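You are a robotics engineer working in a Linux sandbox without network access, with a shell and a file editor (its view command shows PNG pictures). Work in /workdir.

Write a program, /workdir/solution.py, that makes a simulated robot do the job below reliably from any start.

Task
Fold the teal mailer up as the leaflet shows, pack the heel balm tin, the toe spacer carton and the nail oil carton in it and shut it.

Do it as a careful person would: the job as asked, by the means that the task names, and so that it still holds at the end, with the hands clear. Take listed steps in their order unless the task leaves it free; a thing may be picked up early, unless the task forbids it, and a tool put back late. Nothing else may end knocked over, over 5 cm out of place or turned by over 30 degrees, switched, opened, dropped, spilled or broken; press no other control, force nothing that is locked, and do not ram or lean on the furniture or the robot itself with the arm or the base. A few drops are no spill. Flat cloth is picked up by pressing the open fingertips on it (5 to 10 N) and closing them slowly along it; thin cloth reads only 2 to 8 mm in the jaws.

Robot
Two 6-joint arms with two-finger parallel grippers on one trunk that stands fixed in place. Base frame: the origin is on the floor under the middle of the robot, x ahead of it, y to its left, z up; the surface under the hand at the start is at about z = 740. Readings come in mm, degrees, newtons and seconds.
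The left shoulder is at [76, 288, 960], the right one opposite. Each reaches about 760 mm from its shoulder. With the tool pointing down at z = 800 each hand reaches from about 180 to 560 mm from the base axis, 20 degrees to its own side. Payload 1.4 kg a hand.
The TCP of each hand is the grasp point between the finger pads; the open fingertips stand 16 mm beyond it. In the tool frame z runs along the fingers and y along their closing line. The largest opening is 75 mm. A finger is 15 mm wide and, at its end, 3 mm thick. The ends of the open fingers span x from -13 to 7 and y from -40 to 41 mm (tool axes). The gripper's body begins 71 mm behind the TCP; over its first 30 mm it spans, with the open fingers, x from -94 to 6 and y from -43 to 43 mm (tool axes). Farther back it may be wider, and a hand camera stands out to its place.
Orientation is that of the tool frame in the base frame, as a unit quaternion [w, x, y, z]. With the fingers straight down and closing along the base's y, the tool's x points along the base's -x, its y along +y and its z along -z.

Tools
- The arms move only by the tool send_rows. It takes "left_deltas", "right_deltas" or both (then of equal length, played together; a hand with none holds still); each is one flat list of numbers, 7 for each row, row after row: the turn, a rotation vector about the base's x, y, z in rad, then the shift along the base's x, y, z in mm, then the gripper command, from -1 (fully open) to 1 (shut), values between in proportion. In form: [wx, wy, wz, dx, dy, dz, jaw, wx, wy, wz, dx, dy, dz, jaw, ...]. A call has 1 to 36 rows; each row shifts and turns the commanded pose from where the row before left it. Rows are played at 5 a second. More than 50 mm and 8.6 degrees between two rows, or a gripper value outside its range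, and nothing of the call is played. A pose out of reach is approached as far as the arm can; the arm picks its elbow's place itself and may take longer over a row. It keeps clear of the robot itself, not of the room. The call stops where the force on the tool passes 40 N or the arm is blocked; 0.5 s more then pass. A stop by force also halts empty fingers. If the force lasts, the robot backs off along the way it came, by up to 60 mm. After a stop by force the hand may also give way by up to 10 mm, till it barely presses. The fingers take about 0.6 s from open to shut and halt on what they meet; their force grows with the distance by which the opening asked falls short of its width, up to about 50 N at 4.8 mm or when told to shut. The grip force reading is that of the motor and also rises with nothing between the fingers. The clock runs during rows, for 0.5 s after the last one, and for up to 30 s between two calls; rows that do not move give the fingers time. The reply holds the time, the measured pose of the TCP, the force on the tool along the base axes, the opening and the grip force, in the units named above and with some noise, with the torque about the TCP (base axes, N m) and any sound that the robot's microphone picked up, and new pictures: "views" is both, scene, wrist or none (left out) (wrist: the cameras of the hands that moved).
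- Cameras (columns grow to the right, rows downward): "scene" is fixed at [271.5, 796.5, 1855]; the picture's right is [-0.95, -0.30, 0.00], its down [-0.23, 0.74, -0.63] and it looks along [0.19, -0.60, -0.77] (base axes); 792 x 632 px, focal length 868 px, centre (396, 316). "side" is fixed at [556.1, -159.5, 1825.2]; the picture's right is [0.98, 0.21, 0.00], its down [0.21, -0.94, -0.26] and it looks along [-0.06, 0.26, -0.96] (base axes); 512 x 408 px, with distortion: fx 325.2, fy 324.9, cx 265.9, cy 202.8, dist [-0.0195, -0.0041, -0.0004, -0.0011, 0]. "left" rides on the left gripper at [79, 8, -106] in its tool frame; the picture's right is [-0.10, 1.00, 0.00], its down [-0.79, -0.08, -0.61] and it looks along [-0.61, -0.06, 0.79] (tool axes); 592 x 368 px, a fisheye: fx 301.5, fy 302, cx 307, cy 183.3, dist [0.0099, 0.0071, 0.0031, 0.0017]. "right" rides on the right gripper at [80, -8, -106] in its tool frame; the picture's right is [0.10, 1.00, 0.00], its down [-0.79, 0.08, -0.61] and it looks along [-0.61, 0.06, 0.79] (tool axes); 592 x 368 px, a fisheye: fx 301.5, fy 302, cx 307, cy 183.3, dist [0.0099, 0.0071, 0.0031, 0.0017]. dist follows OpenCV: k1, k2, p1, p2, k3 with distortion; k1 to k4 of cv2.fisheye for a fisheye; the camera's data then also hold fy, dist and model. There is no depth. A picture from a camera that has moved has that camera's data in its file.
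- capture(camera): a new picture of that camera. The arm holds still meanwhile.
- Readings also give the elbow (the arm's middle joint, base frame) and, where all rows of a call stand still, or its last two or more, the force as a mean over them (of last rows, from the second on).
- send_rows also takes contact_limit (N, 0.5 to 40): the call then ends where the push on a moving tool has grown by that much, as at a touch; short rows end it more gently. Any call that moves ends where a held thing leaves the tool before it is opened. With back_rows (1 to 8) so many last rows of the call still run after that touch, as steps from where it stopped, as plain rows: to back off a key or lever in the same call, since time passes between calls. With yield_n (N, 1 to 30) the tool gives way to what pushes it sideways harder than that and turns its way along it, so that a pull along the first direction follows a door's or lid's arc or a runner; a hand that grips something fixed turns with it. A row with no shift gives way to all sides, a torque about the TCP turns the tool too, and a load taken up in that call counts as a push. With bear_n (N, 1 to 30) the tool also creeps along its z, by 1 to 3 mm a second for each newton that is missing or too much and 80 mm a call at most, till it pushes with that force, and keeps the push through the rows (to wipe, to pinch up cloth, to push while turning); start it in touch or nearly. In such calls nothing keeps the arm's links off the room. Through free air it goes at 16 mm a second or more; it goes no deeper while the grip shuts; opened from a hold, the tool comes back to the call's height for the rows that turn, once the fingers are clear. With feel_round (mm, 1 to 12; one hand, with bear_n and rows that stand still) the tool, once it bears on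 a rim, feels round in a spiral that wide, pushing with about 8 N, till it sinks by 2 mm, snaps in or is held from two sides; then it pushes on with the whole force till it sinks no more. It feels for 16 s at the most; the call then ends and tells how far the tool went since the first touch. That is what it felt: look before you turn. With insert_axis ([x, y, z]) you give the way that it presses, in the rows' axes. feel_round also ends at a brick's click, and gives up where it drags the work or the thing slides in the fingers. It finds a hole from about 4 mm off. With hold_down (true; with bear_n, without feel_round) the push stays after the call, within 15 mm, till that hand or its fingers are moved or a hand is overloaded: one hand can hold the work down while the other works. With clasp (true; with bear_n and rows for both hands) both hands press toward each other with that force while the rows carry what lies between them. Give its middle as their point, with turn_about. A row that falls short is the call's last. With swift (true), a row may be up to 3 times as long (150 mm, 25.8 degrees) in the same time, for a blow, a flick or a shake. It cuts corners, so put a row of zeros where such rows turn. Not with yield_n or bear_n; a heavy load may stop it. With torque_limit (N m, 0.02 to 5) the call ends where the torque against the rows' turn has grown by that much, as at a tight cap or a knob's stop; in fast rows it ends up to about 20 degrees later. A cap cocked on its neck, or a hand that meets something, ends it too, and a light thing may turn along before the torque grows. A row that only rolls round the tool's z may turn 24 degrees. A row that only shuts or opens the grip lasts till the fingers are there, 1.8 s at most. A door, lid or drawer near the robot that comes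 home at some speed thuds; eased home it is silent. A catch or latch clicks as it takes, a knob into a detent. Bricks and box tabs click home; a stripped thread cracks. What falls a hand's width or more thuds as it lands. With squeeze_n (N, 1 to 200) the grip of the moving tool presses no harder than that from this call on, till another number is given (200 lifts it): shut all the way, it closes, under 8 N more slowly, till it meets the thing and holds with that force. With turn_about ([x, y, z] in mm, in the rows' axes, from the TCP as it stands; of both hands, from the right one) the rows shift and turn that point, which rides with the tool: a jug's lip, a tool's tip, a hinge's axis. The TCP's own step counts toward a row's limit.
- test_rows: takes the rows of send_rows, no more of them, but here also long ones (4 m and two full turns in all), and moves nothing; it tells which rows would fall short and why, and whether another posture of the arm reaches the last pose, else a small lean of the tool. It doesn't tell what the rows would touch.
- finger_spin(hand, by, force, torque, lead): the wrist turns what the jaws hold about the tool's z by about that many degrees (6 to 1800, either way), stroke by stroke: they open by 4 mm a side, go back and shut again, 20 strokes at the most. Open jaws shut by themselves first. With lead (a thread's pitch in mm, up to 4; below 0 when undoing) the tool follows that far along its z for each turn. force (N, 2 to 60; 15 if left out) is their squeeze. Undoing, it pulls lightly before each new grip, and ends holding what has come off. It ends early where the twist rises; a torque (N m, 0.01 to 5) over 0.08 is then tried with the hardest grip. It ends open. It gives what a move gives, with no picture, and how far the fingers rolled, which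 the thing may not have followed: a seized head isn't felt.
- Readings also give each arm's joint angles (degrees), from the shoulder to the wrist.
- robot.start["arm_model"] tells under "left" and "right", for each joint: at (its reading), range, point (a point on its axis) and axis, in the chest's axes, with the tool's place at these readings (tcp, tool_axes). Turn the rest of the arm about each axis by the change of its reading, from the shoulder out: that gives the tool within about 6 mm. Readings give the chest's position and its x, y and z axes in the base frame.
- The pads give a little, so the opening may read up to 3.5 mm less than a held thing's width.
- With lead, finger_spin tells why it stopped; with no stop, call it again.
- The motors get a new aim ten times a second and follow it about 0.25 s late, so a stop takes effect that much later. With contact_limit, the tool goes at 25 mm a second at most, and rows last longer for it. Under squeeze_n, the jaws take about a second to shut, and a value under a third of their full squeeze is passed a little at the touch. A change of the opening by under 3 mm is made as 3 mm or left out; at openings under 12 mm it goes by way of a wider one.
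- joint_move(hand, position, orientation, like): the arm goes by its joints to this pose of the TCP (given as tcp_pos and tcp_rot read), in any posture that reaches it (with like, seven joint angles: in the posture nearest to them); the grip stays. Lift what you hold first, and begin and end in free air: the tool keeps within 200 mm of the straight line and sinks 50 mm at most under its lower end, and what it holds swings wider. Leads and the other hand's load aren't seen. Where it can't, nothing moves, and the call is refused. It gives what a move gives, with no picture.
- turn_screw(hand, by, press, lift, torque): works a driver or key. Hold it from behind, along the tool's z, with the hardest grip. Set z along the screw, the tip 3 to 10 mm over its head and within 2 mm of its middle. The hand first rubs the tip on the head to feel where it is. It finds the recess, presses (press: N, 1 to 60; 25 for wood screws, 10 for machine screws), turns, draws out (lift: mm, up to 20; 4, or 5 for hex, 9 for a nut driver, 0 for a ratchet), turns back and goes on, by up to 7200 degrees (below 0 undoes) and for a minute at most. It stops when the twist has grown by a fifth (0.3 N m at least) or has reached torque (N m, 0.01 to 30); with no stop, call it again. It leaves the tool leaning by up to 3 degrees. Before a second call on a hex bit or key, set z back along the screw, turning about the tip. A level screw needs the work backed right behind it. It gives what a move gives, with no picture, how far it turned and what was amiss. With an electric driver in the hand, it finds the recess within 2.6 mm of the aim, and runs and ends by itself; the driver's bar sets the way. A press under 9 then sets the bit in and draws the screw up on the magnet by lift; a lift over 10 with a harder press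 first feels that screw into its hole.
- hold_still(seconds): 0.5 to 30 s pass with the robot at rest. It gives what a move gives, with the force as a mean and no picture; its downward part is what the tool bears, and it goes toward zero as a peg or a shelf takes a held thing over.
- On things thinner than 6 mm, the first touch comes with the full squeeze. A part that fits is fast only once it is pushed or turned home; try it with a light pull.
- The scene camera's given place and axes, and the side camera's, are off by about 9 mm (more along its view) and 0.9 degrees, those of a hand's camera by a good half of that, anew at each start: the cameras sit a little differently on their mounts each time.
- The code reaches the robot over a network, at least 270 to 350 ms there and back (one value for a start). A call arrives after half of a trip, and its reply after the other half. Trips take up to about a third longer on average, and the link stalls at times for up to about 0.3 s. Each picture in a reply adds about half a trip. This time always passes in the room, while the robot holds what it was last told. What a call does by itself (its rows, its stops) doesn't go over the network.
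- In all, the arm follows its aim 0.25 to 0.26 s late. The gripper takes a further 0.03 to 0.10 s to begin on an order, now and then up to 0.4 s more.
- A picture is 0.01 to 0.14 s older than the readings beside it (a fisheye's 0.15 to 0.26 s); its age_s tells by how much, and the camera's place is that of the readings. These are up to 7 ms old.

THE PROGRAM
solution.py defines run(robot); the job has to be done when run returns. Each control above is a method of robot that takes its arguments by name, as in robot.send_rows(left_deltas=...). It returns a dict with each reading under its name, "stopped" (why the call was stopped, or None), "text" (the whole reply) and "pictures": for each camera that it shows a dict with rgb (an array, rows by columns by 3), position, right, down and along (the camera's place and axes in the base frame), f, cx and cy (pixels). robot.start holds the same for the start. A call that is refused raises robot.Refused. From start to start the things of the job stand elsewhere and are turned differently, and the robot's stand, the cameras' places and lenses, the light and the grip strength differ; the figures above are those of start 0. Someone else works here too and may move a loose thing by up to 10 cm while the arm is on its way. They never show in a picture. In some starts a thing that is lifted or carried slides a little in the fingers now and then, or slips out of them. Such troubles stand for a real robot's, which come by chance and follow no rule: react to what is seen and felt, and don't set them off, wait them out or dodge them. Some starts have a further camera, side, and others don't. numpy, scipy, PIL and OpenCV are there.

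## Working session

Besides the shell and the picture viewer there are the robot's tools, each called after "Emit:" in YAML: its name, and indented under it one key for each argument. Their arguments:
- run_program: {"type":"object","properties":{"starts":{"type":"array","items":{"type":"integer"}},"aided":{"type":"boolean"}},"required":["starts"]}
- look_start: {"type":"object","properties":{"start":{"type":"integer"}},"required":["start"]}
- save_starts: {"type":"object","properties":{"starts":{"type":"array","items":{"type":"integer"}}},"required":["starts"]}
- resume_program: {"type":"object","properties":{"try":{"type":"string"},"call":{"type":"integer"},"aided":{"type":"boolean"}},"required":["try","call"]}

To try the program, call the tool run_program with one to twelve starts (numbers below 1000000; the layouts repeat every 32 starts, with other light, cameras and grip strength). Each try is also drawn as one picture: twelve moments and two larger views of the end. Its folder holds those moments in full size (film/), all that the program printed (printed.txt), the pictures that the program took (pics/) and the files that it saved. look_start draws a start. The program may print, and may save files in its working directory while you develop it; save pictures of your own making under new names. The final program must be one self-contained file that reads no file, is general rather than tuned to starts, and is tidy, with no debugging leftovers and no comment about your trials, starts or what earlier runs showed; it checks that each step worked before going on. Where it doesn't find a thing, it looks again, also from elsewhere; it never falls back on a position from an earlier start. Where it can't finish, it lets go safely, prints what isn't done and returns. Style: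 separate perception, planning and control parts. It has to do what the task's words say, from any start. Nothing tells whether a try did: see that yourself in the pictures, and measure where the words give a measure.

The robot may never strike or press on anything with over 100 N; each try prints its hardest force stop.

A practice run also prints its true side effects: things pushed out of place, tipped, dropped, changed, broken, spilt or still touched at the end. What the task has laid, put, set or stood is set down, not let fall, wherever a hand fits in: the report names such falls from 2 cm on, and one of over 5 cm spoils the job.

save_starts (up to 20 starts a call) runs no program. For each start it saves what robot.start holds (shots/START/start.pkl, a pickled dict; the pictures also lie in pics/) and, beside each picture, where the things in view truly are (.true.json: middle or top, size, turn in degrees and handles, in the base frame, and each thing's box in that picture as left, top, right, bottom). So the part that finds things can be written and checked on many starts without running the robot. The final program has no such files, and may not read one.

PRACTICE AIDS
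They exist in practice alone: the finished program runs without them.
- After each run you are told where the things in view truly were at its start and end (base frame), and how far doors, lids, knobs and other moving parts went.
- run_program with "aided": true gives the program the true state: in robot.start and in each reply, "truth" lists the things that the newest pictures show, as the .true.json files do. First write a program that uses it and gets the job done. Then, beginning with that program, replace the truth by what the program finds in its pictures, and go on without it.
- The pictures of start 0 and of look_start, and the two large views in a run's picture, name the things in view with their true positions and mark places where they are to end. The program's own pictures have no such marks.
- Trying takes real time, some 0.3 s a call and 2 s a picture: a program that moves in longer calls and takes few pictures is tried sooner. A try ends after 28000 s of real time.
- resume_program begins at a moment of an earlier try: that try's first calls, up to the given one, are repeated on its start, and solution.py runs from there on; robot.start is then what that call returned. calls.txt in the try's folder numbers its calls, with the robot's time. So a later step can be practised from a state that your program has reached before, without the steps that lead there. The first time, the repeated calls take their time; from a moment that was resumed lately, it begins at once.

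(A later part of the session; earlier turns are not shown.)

Emit:
run_program:
  starts: [1,2,3,4,6,7,9,22]
  aided: true

```text
start 1: the program ran to its end; ended at 985 s after 425 calls; force stops 0; side effects: none; picture: runs/053_start1/film.png
truly, at the start (base frame, mm): teal mailer middle [471.0, 233.0, 741.0], turned -78.0 degrees; heel balm tin middle [454.0, -249.0, 756.0], turned 8.0 degrees; teal mailer inside top [475.0, 234.0, 743.0], turned -78.0 degrees; toe spacer carton middle [435.0, -170.0, 756.0], turned 14.0 degrees; nail oil carton middle [418.0, -97.0, 757.0], turned 19.0 degrees; teal mailer front wall middle [381.0, 213.0, 741.0], turned to 0.0 degrees (shut 90.0, open 0.0); teal mailer right front ear middle [409.0, 89.0, 741.0], turned to -0.0 degrees (shut 90.0, open 0.0); order board middle [436.0, -173.0, 744.0], turned 14.0 degrees; teal mailer left front ear middle [355.0, 338.0, 741.0], turned to -0.0 degrees (shut 90.0, open 0.0); teal mailer right outer wall middle [500.0, 101.0, 741.0], turned to 0.0 degrees (shut 90.0, open 0.0); teal mailer right wall top middle [507.0, 67.0, 741.0], turned to 0.0 degrees (shut 90.0, open 0.0); teal mailer left outer wall middle [443.0, 365.0, 741.0], turned to 0.0 degrees (shut 90.0, open 0.0); teal mailer right inner wall middle [515.0, 34.0, 741.0], turned to 0.0 degrees (shut 90.0, open 0.0); teal mailer back wall middle [562.0, 253.0, 741.0], turned to -0.0 degrees (shut 90.0, open 0.0); teal mailer left wall top middle [435.0, 399.0, 741.0], turned to 0.0 degrees (shut 90.0, open 0.0); teal mailer right back ear middle [588.0, 128.0, 741.0], turned to 0.0 degrees (shut 90.0, open 0.0)
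truly, at the end (base frame, mm): teal mailer middle [384.0, 74.0, 741.0], turned -85.0 degrees; heel balm tin middle [383.0, 78.0, 752.0], turned 123.0 degrees; toe spacer carton middle [382.0, 20.0, 751.0], turned 5.0 degrees; nail oil carton middle [376.0, 124.0, 752.0], turned 7.0 degrees; teal mailer left wall top middle [375.0, 174.0, 805.0], turned to 88.4 degrees (shut 90.0, open 0.0); teal mailer left outer wall middle [375.0, 177.0, 773.0], turned to 89.6 degrees (shut 90.0, open 0.0); teal mailer left front ear middle [341.0, 170.0, 772.0], turned to 89.5 degrees (shut 90.0, open 0.0); teal mailer left lid wing middle [376.0, 165.0, 779.0], turned to 91.3 degrees (shut 90.0, open 0.0); teal mailer left inner wall middle [375.0, 170.0, 774.0], turned to 90.9 degrees (shut 90.0, open 0.0); teal mailer left back ear middle [408.0, 176.0, 771.0], turned to 89.6 degrees (shut 90.0, open 0.0); order board middle [436.0, -173.0, 744.0], turned 14.0 degrees; teal mailer lid middle [384.0, 74.0, 802.0], turned to 91.3 degrees (shut 90.0, open 0.0); teal mailer front wall middle [322.0, 68.0, 773.0], turned to 89.3 degrees (shut 90.0, open 0.0); teal mailer tuck flap middle [325.0, 68.0, 772.0], turned to 88.3 degrees (shut 90.0, open 0.0); teal mailer back wall middle [445.0, 79.0, 773.0], turned to 90.9 degrees (shut 90.0, open 0.0); teal mailer right wall top middle [393.0, -26.0, 805.0], turned to 88.7 degrees (shut 90.0, open 0.0)
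truly, parts that move: teal mailer front wall turns from 90 (shut) to 0 (open) degrees: 0 at the start, 0 to 145 on the way, 89.3 at the end; teal mailer right front ear turns from 90 (shut) to 0 (open) degrees: -0 at the start, -14.7 to 171.4 on the way, 89.5 at the end; teal mailer left front ear turns from 90 (shut) to 0 (open) degrees: -0 at the start, -14.7 to 166.5 on the way, 89.5 at the end; teal mailer right outer wall turns from 90 (shut) to 0 (open) degrees: 0 at the start, 0 to 90.4 on the way, 89.6 at the end; teal mailer right wall top turns from 90 (shut) to 0 (open) degrees: 0 at the start, 0 to 90.8 on the way, 88.7 at the end; teal mailer left outer wall turns from 90 (shut) to 0 (open) degrees: 0 at the start, 0 to 90.4 on the way, 89.6 at the end; teal mailer right inner wall turns from 90 (shut) to 0 (open) degrees: 0 at the start, 0 to 104.6 on the way, 90.7 at the end; teal mailer back wall turns from 90 (shut) to 0 (open) degrees: -0 at the start, -0 to 160.1 on the way, 90.9 at the end
fold up the back wall: the right arm was stopped: stopped in row 5 (right hand): the arm was blocked (forearm on something outside); the commanded pose is now the measured one
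UNDONE []
wall 11:24:00 12:00:41 calls 425 time 983.2 real 2201

start 2: the program ran to its end; ended at 978 s after 431 calls; force stops 0; side effects: none; picture: runs/053_start2/film.png
truly, at the start (base frame, mm): teal mailer middle [306.0, 136.0, 741.0], turned -75.0 degrees; heel balm tin middle [518.0, -147.0, 756.0], turned 95.0 degrees; teal mailer inside top [310.0, 137.0, 743.0], turned -75.0 degrees; toe spacer carton middle [438.0, -162.0, 756.0], turned 101.0 degrees; nail oil carton middle [364.0, -176.0, 757.0], turned 106.0 degrees; teal mailer right inner wall middle [361.0, -61.0, 741.0], turned to 0.0 degrees (shut 90.0, open 0.0); teal mailer front wall middle [217.0, 111.0, 741.0], turned to 0.0 degrees (shut 90.0, open 0.0); order board middle [441.0, -161.0, 744.0], turned 100.0 degrees; teal mailer right wall top middle [352.0, -28.0, 741.0], turned to 0.0 degrees (shut 90.0, open 0.0); teal mailer right front ear middle [252.0, -12.0, 741.0], turned to -0.0 degrees (shut 90.0, open 0.0); teal mailer right outer wall middle [342.0, 5.0, 741.0], turned to 0.0 degrees (shut 90.0, open 0.0); teal mailer left front ear middle [184.0, 234.0, 741.0], turned to -0.0 degrees (shut 90.0, open 0.0); teal mailer back wall middle [396.0, 160.0, 741.0], turned to -0.0 degrees (shut 90.0, open 0.0); teal mailer left outer wall middle [271.0, 266.0, 741.0], turned to 0.0 degrees (shut 90.0, open 0.0); teal mailer right back ear middle [429.0, 37.0, 741.0], turned to 0.0 degrees (shut 90.0, open 0.0); teal mailer left wall top middle [261.0, 299.0, 741.0], turned to 0.0 degrees (shut 90.0, open 0.0)
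truly, at the end (base frame, mm): teal mailer middle [378.0, 78.0, 741.0], turned -85.0 degrees; heel balm tin middle [371.0, 81.0, 752.0], turned -128.0 degrees; teal mailer inside top [382.0, 79.0, 743.0], turned -85.0 degrees; toe spacer carton middle [376.0, 24.0, 751.0], turned 5.0 degrees; nail oil carton middle [366.0, 131.0, 752.0], turned -173.0 degrees; teal mailer left wall top middle [368.0, 178.0, 805.0], turned to 85.5 degrees (shut 90.0, open 0.0); teal mailer left outer wall middle [368.0, 181.0, 773.0], turned to 89.6 degrees (shut 90.0, open 0.0); teal mailer left front ear middle [334.0, 175.0, 772.0], turned to 89.5 degrees (shut 90.0, open 0.0); teal mailer left lid wing middle [369.0, 170.0, 779.0], turned to 91.3 degrees (shut 90.0, open 0.0); teal mailer left inner wall middle [369.0, 174.0, 774.0], turned to 93.8 degrees (shut 90.0, open 0.0); teal mailer left back ear middle [402.0, 181.0, 771.0], turned to 89.6 degrees (shut 90.0, open 0.0); order board middle [441.0, -161.0, 744.0], turned 100.0 degrees; teal mailer lid middle [378.0, 78.0, 802.0], turned to 91.1 degrees (shut 90.0, open 0.0); teal mailer front wall middle [316.0, 73.0, 773.0], turned to 89.2 degrees (shut 90.0, open 0.0); teal mailer tuck flap middle [319.0, 73.0, 772.0], turned to 88.5 degrees (shut 90.0, open 0.0); teal mailer back wall middle [438.0, 84.0, 773.0], turned to 91.1 degrees (shut 90.0, open 0.0)
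truly, parts that move: teal mailer right inner wall turns from 90 (shut) to 0 (open) degrees: 0 at the start, 0 to 111.3 on the way, 90.5 at the end; teal mailer front wall turns from 90 (shut) to 0 (open) degrees: 0 at the start, 0 to 144.8 on the way, 89.2 at the end; teal mailer right wall top turns from 90 (shut) to 0 (open) degrees: 0 at the start, 0 to 97.7 on the way, 88.8 at the end; teal mailer right front ear turns from 90 (shut) to 0 (open) degrees: -0 at the start, -14.2 to 171.9 on the way, 89.5 at the end; teal mailer right outer wall turns from 90 (shut) to 0 (open) degrees: 0 at the start, 0 to 90.4 on the way, 89.6 at the end; teal mailer left front ear turns from 90 (shut) to 0 (open) degrees: -0 at the start, -14.2 to 162.8 on the way, 89.5 at the end; teal mailer back wall turns from 90 (shut) to 0 (open) degrees: -0 at the start, -0 to 158.6 on the way, 91.1 at the end; teal mailer left outer wall turns from 90 (shut) to 0 (open) degrees: 0 at the start, 0 to 90.4 on the way, 89.6 at the end
fold up the back wall: the right arm was stopped: stopped in row 5 (right hand): the arm was blocked (forearm on something outside); the commanded pose is now the measured one
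UNDONE []
wall 11:24:22 12:00:35 calls 431 time 976.8 real 2173

start 3: the program ran to its end; ended at 1070 s after 486 calls; force stops 0; side effects: none; picture: runs/053_start3/film.png
truly, at the start (base frame, mm): teal mailer middle [405.0, 256.0, 741.0], turned -127.0 degrees; heel balm tin middle [262.0, -85.0, 756.0], turned -100.0 degrees; teal mailer inside top [408.0, 254.0, 743.0], turned -127.0 degrees; toe spacer carton middle [342.0, -93.0, 756.0], turned -95.0 degrees; nail oil carton middle [417.0, -100.0, 757.0], turned -90.0 degrees; order board middle [339.0, -92.0, 744.0], turned -95.0 degrees; teal mailer front wall middle [331.0, 311.0, 741.0], turned to 0.0 degrees (shut 90.0, open 0.0); teal mailer right front ear middle [256.0, 208.0, 741.0], turned to -0.0 degrees (shut 90.0, open 0.0); teal mailer right outer wall middle [325.0, 148.0, 741.0], turned to 0.0 degrees (shut 90.0, open 0.0); teal mailer right inner wall middle [284.0, 92.0, 741.0], turned to 0.0 degrees (shut 90.0, open 0.0); teal mailer right wall top middle [304.0, 120.0, 741.0], turned to 0.0 degrees (shut 90.0, open 0.0); teal mailer right back ear middle [403.0, 99.0, 741.0], turned to 0.0 degrees (shut 90.0, open 0.0); teal mailer right lid wing middle [485.0, 53.0, 741.0], turned to 0.0 degrees (shut 90.0, open 0.0); teal mailer left front ear middle [407.0, 413.0, 741.0], turned to -0.0 degrees (shut 90.0, open 0.0); teal mailer back wall middle [480.0, 201.0, 741.0], turned to -0.0 degrees (shut 90.0, open 0.0); teal mailer left outer wall middle [486.0, 364.0, 741.0], turned to 0.0 degrees (shut 90.0, open 0.0)
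truly, at the end (base frame, mm): teal mailer middle [442.0, 81.0, 741.0], turned -82.0 degrees; heel balm tin middle [434.0, 82.0, 752.0], turned -58.0 degrees; teal mailer inside top [446.0, 82.0, 743.0], turned -82.0 degrees; toe spacer carton middle [442.0, 24.0, 751.0], turned -171.0 degrees; nail oil carton middle [417.0, 131.0, 752.0], turned -170.0 degrees; teal mailer left wall top middle [427.0, 180.0, 805.0], turned to 87.0 degrees (shut 90.0, open 0.0); teal mailer left lid wing middle [426.0, 172.0, 788.0], turned to 90.3 degrees (shut 90.0, open 0.0); teal mailer left front ear middle [393.0, 175.0, 772.0], turned to 89.5 degrees (shut 90.0, open 0.0); teal mailer left outer wall middle [426.0, 183.0, 773.0], turned to 89.6 degrees (shut 90.0, open 0.0); teal mailer left inner wall middle [427.0, 176.0, 774.0], turned to 92.4 degrees (shut 90.0, open 0.0); teal mailer left back ear middle [460.0, 185.0, 771.0], turned to 89.5 degrees (shut 90.0, open 0.0); teal mailer lid middle [443.0, 81.0, 811.0], turned to 83.0 degrees (shut 90.0, open 0.0); teal mailer tuck flap middle [384.0, 72.0, 790.0], turned to 95.7 degrees (shut 90.0, open 0.0); teal mailer front wall middle [380.0, 72.0, 773.0], turned to 89.2 degrees (shut 90.0, open 0.0); order board middle [340.0, -92.0, 744.0], turned -95.0 degrees; teal mailer back wall middle [502.0, 90.0, 773.0], turned to 90.6 degrees (shut 90.0, open 0.0)
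truly, parts that move: teal mailer front wall turns from 90 (shut) to 0 (open) degrees: 0 at the start, 0 to 144.6 on the way, 89.2 at the end; teal mailer right front ear turns from 90 (shut) to 0 (open) degrees: -0 at the start, -13.7 to 171.2 on the way, 89.5 at the end; teal mailer right outer wall turns from 90 (shut) to 0 (open) degrees: 0 at the start, 0 to 90.4 on the way, 89.6 at the end; teal mailer right inner wall turns from 90 (shut) to 0 (open) degrees: 0 at the start, 0 to 111.5 on the way, 95.5 at the end; teal mailer right wall top turns from 90 (shut) to 0 (open) degrees: 0 at the start, 0 to 92.7 on the way, 83.8 at the end; teal mailer right back ear turns from 90 (shut) to 0 (open) degrees: 0 at the start, -32 to 152.9 on the way, 89.6 at the end; teal mailer right lid wing turns from 90 (shut) to 0 (open) degrees: 0 at the start, 0 to 172 on the way, 91.5 at the end; teal mailer left front ear turns from 90 (shut) to 0 (open) degrees: -0 at the start, -13.7 to 166.8 on the way, 89.5 at the end
pack the toe spacer carton: the right arm was stopped: stopped in row 6 (right hand): the held thing left the tool; the commanded pose is now the measured one
shut the lid: the lid stops 9 mm short
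shut the lid: the lid stops 10 mm short
shut the lid: the lid stops 9 mm short
shut the lid: the lid stops 11 mm short
shut the lid: the lid stops 9 mm short
shut the lid: the lid stops 9 mm short
stopped
wall 11:24:25 12:02:06 calls 486 time 1068.4 real 2261

start 4: the program ran to its end; ended at 1244 s after 568 calls; force stops 0; side effects: none; picture: runs/053_start4/film.png
truly, at the start (base frame, mm): teal mailer middle [448.0, 195.0, 741.0], turned -105.0 degrees; heel balm tin middle [447.0, -228.0, 756.0], turned -54.0 degrees; teal mailer inside top [452.0, 194.0, 743.0], turned -105.0 degrees; toe spacer carton middle [507.0, -174.0, 756.0], turned -49.0 degrees; nail oil carton middle [564.0, -125.0, 757.0], turned -44.0 degrees; teal mailer front wall middle [359.0, 220.0, 741.0], turned to 0.0 degrees (shut 90.0, open 0.0); teal mailer right front ear middle [326.0, 96.0, 741.0], turned to -0.0 degrees (shut 90.0, open 0.0); teal mailer right outer wall middle [413.0, 65.0, 741.0], turned to 0.0 degrees (shut 90.0, open 0.0); teal mailer right wall top middle [403.0, 31.0, 741.0], turned to 0.0 degrees (shut 90.0, open 0.0); teal mailer left front ear middle [393.0, 342.0, 741.0], turned to -0.0 degrees (shut 90.0, open 0.0); teal mailer right inner wall middle [394.0, -2.0, 741.0], turned to 0.0 degrees (shut 90.0, open 0.0); teal mailer right back ear middle [503.0, 48.0, 741.0], turned to 0.0 degrees (shut 90.0, open 0.0); teal mailer back wall middle [538.0, 170.0, 741.0], turned to -0.0 degrees (shut 90.0, open 0.0); teal mailer left outer wall middle [484.0, 325.0, 741.0], turned to 0.0 degrees (shut 90.0, open 0.0); teal mailer left wall top middle [493.0, 359.0, 741.0], turned to 0.0 degrees (shut 90.0, open 0.0); teal mailer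 left back ear middle [570.0, 294.0, 741.0], turned to 0.0 degrees (shut 90.0, open 0.0)
truly, at the end (base frame, mm): teal mailer middle [491.0, 47.0, 741.0], turned -80.0 degrees; heel balm tin middle [481.0, 52.0, 752.0], turned -29.0 degrees; teal mailer inside top [495.0, 47.0, 743.0], turned -80.0 degrees; toe spacer carton middle [487.0, -17.0, 751.0], turned -170.0 degrees; nail oil carton middle [465.0, 103.0, 752.0], turned -172.0 degrees; teal mailer left wall top middle [474.0, 145.0, 805.0], turned to 85.0 degrees (shut 90.0, open 0.0); teal mailer left front ear middle [440.0, 139.0, 772.0], turned to 89.5 degrees (shut 90.0, open 0.0); teal mailer left lid wing middle [474.0, 137.0, 788.0], turned to 90.8 degrees (shut 90.0, open 0.0); teal mailer left outer wall middle [473.0, 149.0, 773.0], turned to 89.6 degrees (shut 90.0, open 0.0); teal mailer left inner wall middle [475.0, 142.0, 774.0], turned to 94.3 degrees (shut 90.0, open 0.0); teal mailer left back ear middle [507.0, 151.0, 772.0], turned to 89.5 degrees (shut 90.0, open 0.0); teal mailer lid middle [493.0, 47.0, 811.0], turned to 83.3 degrees (shut 90.0, open 0.0); teal mailer tuck flap middle [434.0, 37.0, 790.0], turned to 95.3 degrees (shut 90.0, open 0.0); order board middle [506.0, -178.0, 744.0], turned -49.0 degrees; teal mailer front wall middle [430.0, 36.0, 773.0], turned to 89.2 degrees (shut 90.0, open 0.0); teal mailer back wall middle [552.0, 57.0, 773.0], turned to 90.3 degrees (shut 90.0, open 0.0)
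truly, parts that move: teal mailer front wall turns from 90 (shut) to 0 (open) degrees: 0 at the start, 0 to 144.7 on the way, 89.2 at the end; teal mailer right front ear turns from 90 (shut) to 0 (open) degrees: -0 at the start, -14.1 to 169.3 on the way, 89.5 at the end; teal mailer right outer wall turns from 90 (shut) to 0 (open) degrees: 0 at the start, 0 to 90.3 on the way, 89.6 at the end; teal mailer right wall top turns from 90 (shut) to 0 (open) degrees: 0 at the start, 0 to 98.7 on the way, 89.4 at the end; teal mailer left front ear turns from 90 (shut) to 0 (open) degrees: -0 at the start, -14 to 166.8 on the way, 89.5 at the end; teal mailer right inner wall turns from 90 (shut) to 0 (open) degrees: 0 at the start, 0 to 109 on the way, 89.9 at the end; teal mailer right back ear turns from 90 (shut) to 0 (open) degrees: 0 at the start, -37.3 to 156.5 on the way, 89.5 at the end; teal mailer back wall turns from 90 (shut) to 0 (open) degrees: -0 at the start, -0.1 to 158.8 on the way, 90.3 at the end
fold up the back wall: the right arm was stopped: stopped in row 5 (right hand): the arm was blocked (forearm on something outside); the commanded pose is now the measured one
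fold up the back wall: the mailer has moved
fold up the back wall: the right arm was stopped: stopped in row 5 (right hand): the arm was blocked (forearm on something outside); the commanded pose is now the measured one
pack the nail oil carton: the nail oil carton has moved
shut the lid: the lid stops 8 mm short
shut the lid: the lid stops 8 mm short
shut the lid: the lid stops 9 mm short
shut the lid: the lid stops 9 mm short
shut the lid: the lid stops 9 mm short
stopped
wall 11:24:00 12:06:57 calls 568 time 1242.2 real 2577

start 6: the program ran to its end; ended at 1088 s after 460 calls; force stops 0; side effects: none; picture: runs/053_start6/film.png
truly, at the start (base frame, mm): teal mailer middle [470.0, 353.0, 741.0], turned -74.0 degrees; heel balm tin middle [423.0, -137.0, 756.0], turned -63.0 degrees; teal mailer inside top [474.0, 354.0, 743.0], turned -74.0 degrees; toe spacer carton middle [492.0, -94.0, 756.0], turned -58.0 degrees; nail oil carton middle [556.0, -55.0, 757.0], turned -53.0 degrees; teal mailer front wall middle [381.0, 328.0, 741.0], turned to 0.0 degrees (shut 90.0, open 0.0); teal mailer right front ear middle [416.0, 206.0, 741.0], turned to -0.0 degrees (shut 90.0, open 0.0); teal mailer left front ear middle [347.0, 451.0, 741.0], turned to -0.0 degrees (shut 90.0, open 0.0); teal mailer right outer wall middle [507.0, 223.0, 741.0], turned to 0.0 degrees (shut 90.0, open 0.0); teal mailer right wall top middle [516.0, 190.0, 741.0], turned to 0.0 degrees (shut 90.0, open 0.0); teal mailer left outer wall middle [433.0, 483.0, 741.0], turned to 0.0 degrees (shut 90.0, open 0.0); teal mailer right inner wall middle [526.0, 157.0, 741.0], turned to 0.0 degrees (shut 90.0, open 0.0); teal mailer left wall top middle [424.0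, 517.0, 741.0], turned to 0.0 degrees (shut 90.0, open 0.0); teal mailer back wall middle [560.0, 379.0, 741.0], turned to -0.0 degrees (shut 90.0, open 0.0); teal mailer right back ear middle [593.0, 256.0, 741.0], turned to 0.0 degrees (shut 90.0, open 0.0); teal mailer left inner wall middle [414.0, 550.0, 741.0], turned to 0.0 degrees (shut 90.0, open 0.0)
truly, at the end (base frame, mm): teal mailer middle [427.0, 85.0, 741.0], turned -84.0 degrees; heel balm tin middle [421.0, 91.0, 752.0], turned 77.0 degrees; teal mailer inside top [431.0, 85.0, 743.0], turned -84.0 degrees; toe spacer carton middle [417.0, 27.0, 751.0], turned 3.0 degrees; nail oil carton middle [409.0, 133.0, 752.0], turned -172.0 degrees; teal mailer left wall top middle [417.0, 185.0, 805.0], turned to 81.8 degrees (shut 90.0, open 0.0); teal mailer left front ear middle [383.0, 181.0, 772.0], turned to 89.5 degrees (shut 90.0, open 0.0); teal mailer left outer wall middle [417.0, 188.0, 773.0], turned to 89.6 degrees (shut 90.0, open 0.0); teal mailer left lid wing middle [418.0, 176.0, 779.0], turned to 90.9 degrees (shut 90.0, open 0.0); teal mailer left inner wall middle [417.0, 181.0, 774.0], turned to 97.4 degrees (shut 90.0, open 0.0); teal mailer left back ear middle [450.0, 188.0, 771.0], turned to 89.6 degrees (shut 90.0, open 0.0); teal mailer lid middle [428.0, 85.0, 802.0], turned to 91.1 degrees (shut 90.0, open 0.0); teal mailer front wall middle [366.0, 79.0, 773.0], turned to 89.3 degrees (shut 90.0, open 0.0); teal mailer tuck flap middle [369.0, 79.0, 772.0], turned to 88.5 degrees (shut 90.0, open 0.0); teal mailer back wall middle [488.0, 91.0, 773.0], turned to 91.1 degrees (shut 90.0, open 0.0); order board middle [490.0, -97.0, 744.0], turned -59.0 degrees
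truly, parts that move: teal mailer front wall turns from 90 (shut) to 0 (open) degrees: 0 at the start, 0 to 144.5 on the way, 89.3 at the end; teal mailer right front ear turns from 90 (shut) to 0 (open) degrees: -0 at the start, -13.7 to 169.2 on the way, 89.5 at the end; teal mailer left front ear turns from 90 (shut) to 0 (open) degrees: -0 at the start, -13.7 to 165.5 on the way, 89.5 at the end; teal mailer right outer wall turns from 90 (shut) to 0 (open) degrees: 0 at the start, 0 to 90.3 on the way, 89.6 at the end; teal mailer right wall top turns from 90 (shut) to 0 (open) degrees: 0 at the start, 0 to 95.3 on the way, 89.3 at the end; teal mailer left outer wall turns from 90 (shut) to 0 (open) degrees: 0 at the start, 0 to 90.4 on the way, 89.6 at the end; teal mailer right inner wall turns from 90 (shut) to 0 (open) degrees: 0 at the start, 0 to 111.6 on the way, 90 at the end; teal mailer left wall top turns from 90 (shut) to 0 (open) degrees: 0 at the start, 0 to 98.3 on the way, 81.8 at the end
pack the nail oil carton: the mailer has moved
UNDONE []
wall 11:24:25 12:03:22 calls 460 time 1086.0 real 2337

start 7: the program ran to its end; ended at 797 s after 352 calls; force stops 0; side effects: none; picture: runs/053_start7/film.png
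truly, at the start (base frame, mm): teal mailer middle [374.0, 121.0, 741.0], turned -104.0 degrees; heel balm tin middle [421.0, -224.0, 756.0], turned -153.0 degrees; teal mailer inside top [378.0, 120.0, 743.0], turned -104.0 degrees; toe spacer carton middle [464.0, -293.0, 756.0], turned -148.0 degrees; nail oil carton middle [504.0, -356.0, 757.0], turned -143.0 degrees; teal mailer right front ear middle [255.0, 19.0, 741.0], turned to -0.0 degrees (shut 90.0, open 0.0); teal mailer front wall middle [284.0, 143.0, 741.0], turned to 0.0 degrees (shut 90.0, open 0.0); teal mailer right outer wall middle [342.0, -10.0, 741.0], turned to 0.0 degrees (shut 90.0, open 0.0); teal mailer right wall top middle [334.0, -44.0, 741.0], turned to 0.0 degrees (shut 90.0, open 0.0); teal mailer right inner wall middle [326.0, -77.0, 741.0], turned to 0.0 degrees (shut 90.0, open 0.0); teal mailer right back ear middle [433.0, -24.0, 741.0], turned to 0.0 degrees (shut 90.0, open 0.0); teal mailer back wall middle [465.0, 99.0, 741.0], turned to -0.0 degrees (shut 90.0, open 0.0); teal mailer left front ear middle [315.0, 267.0, 741.0], turned to -0.0 degrees (shut 90.0, open 0.0); teal mailer left outer wall middle [406.0, 252.0, 741.0], turned to 0.0 degrees (shut 90.0, open 0.0); teal mailer left wall top middle [414.0, 286.0, 741.0], turned to 0.0 degrees (shut 90.0, open 0.0); teal mailer right lid wing middle [527.0, -35.0, 741.0], turned to 0.0 degrees (shut 90.0, open 0.0)
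truly, at the end (base frame, mm): teal mailer middle [407.0, 64.0, 741.0], turned -78.0 degrees; heel balm tin middle [398.0, 67.0, 752.0], turned -77.0 degrees; teal mailer inside top [411.0, 65.0, 743.0], turned -78.0 degrees; toe spacer carton middle [412.0, 10.0, 751.0], turned -168.0 degrees; nail oil carton middle [393.0, 115.0, 752.0], turned -166.0 degrees; teal mailer left lid wing middle [459.0, 193.0, 863.0], turned to 1.1 degrees (shut 90.0, open 0.0); teal mailer left wall top middle [386.0, 162.0, 805.0], turned to 89.8 degrees (shut 90.0, open 0.0); order board middle [463.0, -290.0, 744.0], turned -148.0 degrees; teal mailer left outer wall middle [385.0, 165.0, 773.0], turned to 89.6 degrees (shut 90.0, open 0.0); teal mailer left front ear middle [352.0, 155.0, 772.0], turned to 89.5 degrees (shut 90.0, open 0.0); teal mailer left inner wall middle [387.0, 158.0, 774.0], turned to 89.5 degrees (shut 90.0, open 0.0); teal mailer left back ear middle [420.0, 169.0, 772.0], turned to 89.5 degrees (shut 90.0, open 0.0); teal mailer tuck flap middle [506.0, 85.0, 947.0], turned to -1.0 degrees (shut 90.0, open 0.0); teal mailer lid middle [483.0, 80.0, 862.0], turned to -14.4 degrees (shut 90.0, open 0.0); teal mailer front wall middle [346.0, 51.0, 773.0], turned to 89.3 degrees (shut 90.0, open 0.0); teal mailer right wall top middle [428.0, -34.0, 805.0], turned to 89.3 degrees (shut 90.0, open 0.0)
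truly, parts that move: teal mailer right front ear turns from 90 (shut) to 0 (open) degrees: -0 at the start, -13.6 to 171.5 on the way, 89.5 at the end; teal mailer front wall turns from 90 (shut) to 0 (open) degrees: 0 at the start, 0 to 144.4 on the way, 89.3 at the end; teal mailer right outer wall turns from 90 (shut) to 0 (open) degrees: 0 at the start, 0 to 90.4 on the way, 89.6 at the end; teal mailer right wall top turns from 90 (shut) to 0 (open) degrees: 0 at the start, 0 to 98 on the way, 89.3 at the end; teal mailer right inner wall turns from 90 (shut) to 0 (open) degrees: 0 at the start, 0 to 111.4 on the way, 90 at the end; teal mailer right back ear turns from 90 (shut) to 0 (open) degrees: 0 at the start, -66.8 to 151.5 on the way, 89.5 at the end; teal mailer back wall turns from 90 (shut) to 0 (open) degrees: -0 at the start, -0.1 to 158.9 on the way, 89.1 at the end; teal mailer left front ear turns from 90 (shut) to 0 (open) degrees: -0 at the start, -13.6 to 171.5 on the way, 89.5 at the end
fold up the back wall: the right arm was stopped: stopped in row 5 (right hand): the arm was blocked (forearm on something outside); the commanded pose is now the measured one
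bend the left wing: there is no room to fold wing
bend the left wing: there is no room to fold wing
bend the left wing: there is no room to fold wing
bend the left wing: there is no room to fold wing
bend the left wing: there is no room to fold wing
bend the left wing: there is no room to fold wing
bend the left wing: there is no room to fold wing
bend the left wing: there is no room to fold wing
stopped
wall 11:24:00 11:54:27 calls 352 time 745.4 real 1826

start 9: the program ran to its end; ended at 1145 s after 530 calls; force stops 0; side effects: none; picture: runs/053_start9/film.png
truly, at the start (base frame, mm): teal mailer middle [471.0, 69.0, 741.0], turned -57.0 degrees; heel balm tin middle [597.0, -354.0, 756.0], turned 59.0 degrees; teal mailer inside top [475.0, 71.0, 743.0], turned -57.0 degrees; toe spacer carton middle [524.0, -320.0, 756.0], turned 65.0 degrees; nail oil carton middle [456.0, -287.0, 757.0], turned 70.0 degrees; teal mailer left front ear middle [325.0, 125.0, 741.0], turned to -0.0 degrees (shut 90.0, open 0.0); teal mailer front wall middle [394.0, 18.0, 741.0], turned to 0.0 degrees (shut 90.0, open 0.0); teal mailer left outer wall middle [398.0, 181.0, 741.0], turned to 0.0 degrees (shut 90.0, open 0.0); teal mailer left wall top middle [378.0, 211.0, 741.0], turned to 0.0 degrees (shut 90.0, open 0.0); teal mailer right front ear middle [465.0, -88.0, 741.0], turned to -0.0 degrees (shut 90.0, open 0.0); teal mailer left inner wall middle [360.0, 239.0, 741.0], turned to 0.0 degrees (shut 90.0, open 0.0); teal mailer right outer wall middle [545.0, -44.0, 741.0], turned to 0.0 degrees (shut 90.0, open 0.0); teal mailer left back ear middle [478.0, 225.0, 741.0], turned to 0.0 degrees (shut 90.0, open 0.0); teal mailer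 back wall middle [549.0, 120.0, 741.0], turned to -0.0 degrees (shut 90.0, open 0.0); teal mailer right wall top middle [565.0, -74.0, 741.0], turned to 0.0 degrees (shut 90.0, open 0.0); teal mailer right inner wall middle [583.0, -102.0, 741.0], turned to 0.0 degrees (shut 90.0, open 0.0)
truly, at the end (base frame, mm): teal mailer middle [364.0, 98.0, 741.0], turned -85.0 degrees; heel balm tin middle [356.0, 98.0, 752.0], turned -162.0 degrees; teal mailer inside top [368.0, 98.0, 743.0], turned -85.0 degrees; toe spacer carton middle [366.0, 39.0, 751.0], turned -175.0 degrees; nail oil carton middle [345.0, 151.0, 752.0], turned 8.0 degrees; teal mailer left wall top middle [356.0, 198.0, 805.0], turned to 80.4 degrees (shut 90.0, open 0.0); teal mailer left lid wing middle [354.0, 189.0, 788.0], turned to 90.2 degrees (shut 90.0, open 0.0); teal mailer left outer wall middle [355.0, 201.0, 773.0], turned to 89.6 degrees (shut 90.0, open 0.0); teal mailer left front ear middle [322.0, 195.0, 772.0], turned to 89.5 degrees (shut 90.0, open 0.0); teal mailer left inner wall middle [356.0, 194.0, 775.0], turned to 98.8 degrees (shut 90.0, open 0.0); teal mailer left back ear middle [389.0, 201.0, 771.0], turned to 89.6 degrees (shut 90.0, open 0.0); order board middle [526.0, -321.0, 744.0], turned 64.0 degrees; teal mailer lid middle [365.0, 98.0, 811.0], turned to 82.6 degrees (shut 90.0, open 0.0); teal mailer tuck flap middle [306.0, 93.0, 790.0], turned to 96.2 degrees (shut 90.0, open 0.0); teal mailer front wall middle [303.0, 93.0, 773.0], turned to 89.4 degrees (shut 90.0, open 0.0); teal mailer back wall middle [425.0, 103.0, 773.0], turned to 91.0 degrees (shut 90.0, open 0.0)
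truly, parts that move: teal mailer left front ear turns from 90 (shut) to 0 (open) degrees: -0 at the start, -13.9 to 165.6 on the way, 89.5 at the end; teal mailer front wall turns from 90 (shut) to 0 (open) degrees: 0 at the start, 0 to 144.6 on the way, 89.4 at the end; teal mailer left outer wall turns from 90 (shut) to 0 (open) degrees: 0 at the start, 0 to 90.4 on the way, 89.6 at the end; teal mailer left wall top turns from 90 (shut) to 0 (open) degrees: 0 at the start, 0 to 99.4 on the way, 80.4 at the end; teal mailer right front ear turns from 90 (shut) to 0 (open) degrees: -0 at the start, -13.9 to 161.9 on the way, 89.5 at the end; teal mailer left inner wall turns from 90 (shut) to 0 (open) degrees: 0 at the start, 0 to 108.6 on the way, 98.8 at the end; teal mailer right outer wall turns from 90 (shut) to 0 (open) degrees: 0 at the start, 0 to 90.4 on the way, 89.6 at the end; teal mailer left back ear turns from 90 (shut) to 0 (open) degrees: 0 at the start, -71.6 to 149.1 on the way, 89.6 at the end
fold up the back wall: the right arm was stopped: stopped in row 5 (right hand): the arm was blocked (forearm on something outside); the commanded pose is now the measured one
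shut the lid: the lid stops 9 mm short
shut the lid: the lid stops 9 mm short
shut the lid: the lid stops 10 mm short
shut the lid: the lid stops 10 mm short
shut the lid: the lid stops 10 mm short
shut the lid: the lid stops 10 mm short
shut the lid: the lid stops 9 mm short
stopped
wall 11:24:24 12:04:52 calls 530 time 1143.3 real 2428

start 22: the program ran to its end; ended at 991 s after 403 calls; force stops 0; side effects: none; picture: runs/053_start22/film.png
truly, at the start (base frame, mm): teal mailer middle [457.0, 189.0, 741.0], turned -89.0 degrees; heel balm tin middle [759.0, -187.0, 756.0], turned 65.0 degrees; teal mailer inside top [461.0, 189.0, 743.0], turned -89.0 degrees; toe spacer carton middle [683.0, -160.0, 756.0], turned 71.0 degrees; nail oil carton middle [612.0, -135.0, 757.0], turned 76.0 degrees; teal mailer front wall middle [364.0, 187.0, 741.0], turned to 0.0 degrees (shut 90.0, open 0.0); teal mailer right front ear middle [368.0, 60.0, 741.0], turned to 0.0 degrees (shut 90.0, open 0.0); teal mailer left front ear middle [363.0, 315.0, 741.0], turned to 0.0 degrees (shut 90.0, open 0.0); teal mailer right outer wall middle [460.0, 54.0, 741.0], turned to 0.0 degrees (shut 90.0, open 0.0); teal mailer right wall top middle [460.0, 19.0, 741.0], turned to 0.0 degrees (shut 90.0, open 0.0); teal mailer left outer wall middle [454.0, 324.0, 741.0], turned to 0.0 degrees (shut 90.0, open 0.0); teal mailer right inner wall middle [461.0, -15.0, 741.0], turned to 0.0 degrees (shut 90.0, open 0.0); teal mailer back wall middle [550.0, 191.0, 741.0], turned to -0.0 degrees (shut 90.0, open 0.0); teal mailer left wall top middle [454.0, 359.0, 741.0], turned to 0.0 degrees (shut 90.0, open 0.0); teal mailer right back ear middle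 [551.0, 64.0, 741.0], turned to 0.0 degrees (shut 90.0, open 0.0); teal mailer left inner wall middle [453.0, 393.0, 741.0], turned to 0.0 degrees (shut 90.0, open 0.0)
truly, at the end (base frame, mm): teal mailer middle [396.0, 71.0, 741.0], turned -88.0 degrees; heel balm tin middle [402.0, 76.0, 752.0], turned 90.0 degrees; teal mailer inside top [400.0, 71.0, 743.0], turned -88.0 degrees; toe spacer carton middle [396.0, 16.0, 751.0], turned 0.0 degrees; nail oil carton middle [393.0, 123.0, 752.0], turned 6.0 degrees; teal mailer left wall top middle [392.0, 171.0, 805.0], turned to 87.8 degrees (shut 90.0, open 0.0); teal mailer left outer wall middle [392.0, 175.0, 773.0], turned to 89.6 degrees (shut 90.0, open 0.0); teal mailer left lid wing middle [393.0, 163.0, 779.0], turned to 91.3 degrees (shut 90.0, open 0.0); teal mailer left inner wall middle [393.0, 167.0, 774.0], turned to 91.5 degrees (shut 90.0, open 0.0); teal mailer left back ear middle [426.0, 172.0, 771.0], turned to 89.6 degrees (shut 90.0, open 0.0); teal mailer lid middle [396.0, 71.0, 802.0], turned to 91.3 degrees (shut 90.0, open 0.0); teal mailer front wall middle [334.0, 69.0, 773.0], turned to 89.3 degrees (shut 90.0, open 0.0); teal mailer tuck flap middle [337.0, 69.0, 772.0], turned to 88.3 degrees (shut 90.0, open 0.0); teal mailer back wall middle [457.0, 73.0, 773.0], turned to 91.0 degrees (shut 90.0, open 0.0); teal mailer right wall top middle [399.0, -29.0, 805.0], turned to 89.8 degrees (shut 90.0, open 0.0); teal mailer right front ear middle [365.0, -30.0, 772.0], turned to 89.5 degrees (shut 90.0, open 0.0)
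truly, parts that move: teal mailer front wall turns from 90 (shut) to 0 (open) degrees: 0 at the start, 0 to 143.9 on the way, 89.3 at the end; teal mailer right front ear turns from 90 (shut) to 0 (open) degrees: 0 at the start, -12.7 to 169.8 on the way, 89.5 at the end; teal mailer left front ear turns from 90 (shut) to 0 (open) degrees: 0 at the start, -12.7 to 170.8 on the way, 89.5 at the end; teal mailer right outer wall turns from 90 (shut) to 0 (open) degrees: 0 at the start, 0 to 90.3 on the way, 89.6 at the end; teal mailer right wall top turns from 90 (shut) to 0 (open) degrees: 0 at the start, 0 to 98 on the way, 89.8 at the end; teal mailer left outer wall turns from 90 (shut) to 0 (open) degrees: 0 at the start, -0.2 to 90.4 on the way, 89.6 at the end; teal mailer right inner wall turns from 90 (shut) to 0 (open) degrees: 0 at the start, 0 to 110 on the way, 89.5 at the end; teal mailer back wall turns from 90 (shut) to 0 (open) degrees: -0 at the start, -0.1 to 158.9 on the way, 91 at the end
pack the heel balm tin: the heel balm tin has moved
pack the heel balm tin: the heel balm tin has moved
UNDONE []
wall 11:24:01 11:59:28 calls 403 time 988.7 real 2126
```

```bash
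cd /workdir && cp -r src src_ctx11 && ls && wc -l src/*.py && ls runs 2>/dev/null | tail -20; cat last.sh; cat mk.sh
```

```text
dev
last.sh
mk.sh
pics
runs
shots
solution.py
src
src_ctx11
src_ctx7
src_ctx8
src_ctx9
start0
tab.py
v
    98 src/10_geom.py
   116 src/20_arm.py
   144 src/30_mailer.py
   266 src/40_sight.py
   134 src/42_sight2.py
   111 src/44_things.py
   342 src/50_plan.py
    68 src/52_places.py
   434 src/55_moves.py
   183 src/56_moves2.py
   258 src/60_control.py
   286 src/70_job.py
     7 src/90_main.py
  2447 total
048_start7
049_start7
050_start7
051_start3
052_start1
052_start18
052_start2
052_start3
052_start4
052_start7
052_start8
052_start9
053_start1
053_start2
053_start22
053_start3
053_start4
053_start6
053_start7
053_start9
cd /workdir; for D in $(ls -d runs/${1}_start${2:-*}); do echo $D; grep -v '^      ~' $D/trace.txt | sed 's/.stops so far[^]]*//' | cut -c1-${W:-150}; done
# usage: sh mk.sh 'python settings'
cd /workdir; cat src/[0-8]*.py dev/harness.py > solution.py; printf '%s\n' "$1" >> solution.py; python3 -c "exec(open('solution.py').read())"
```

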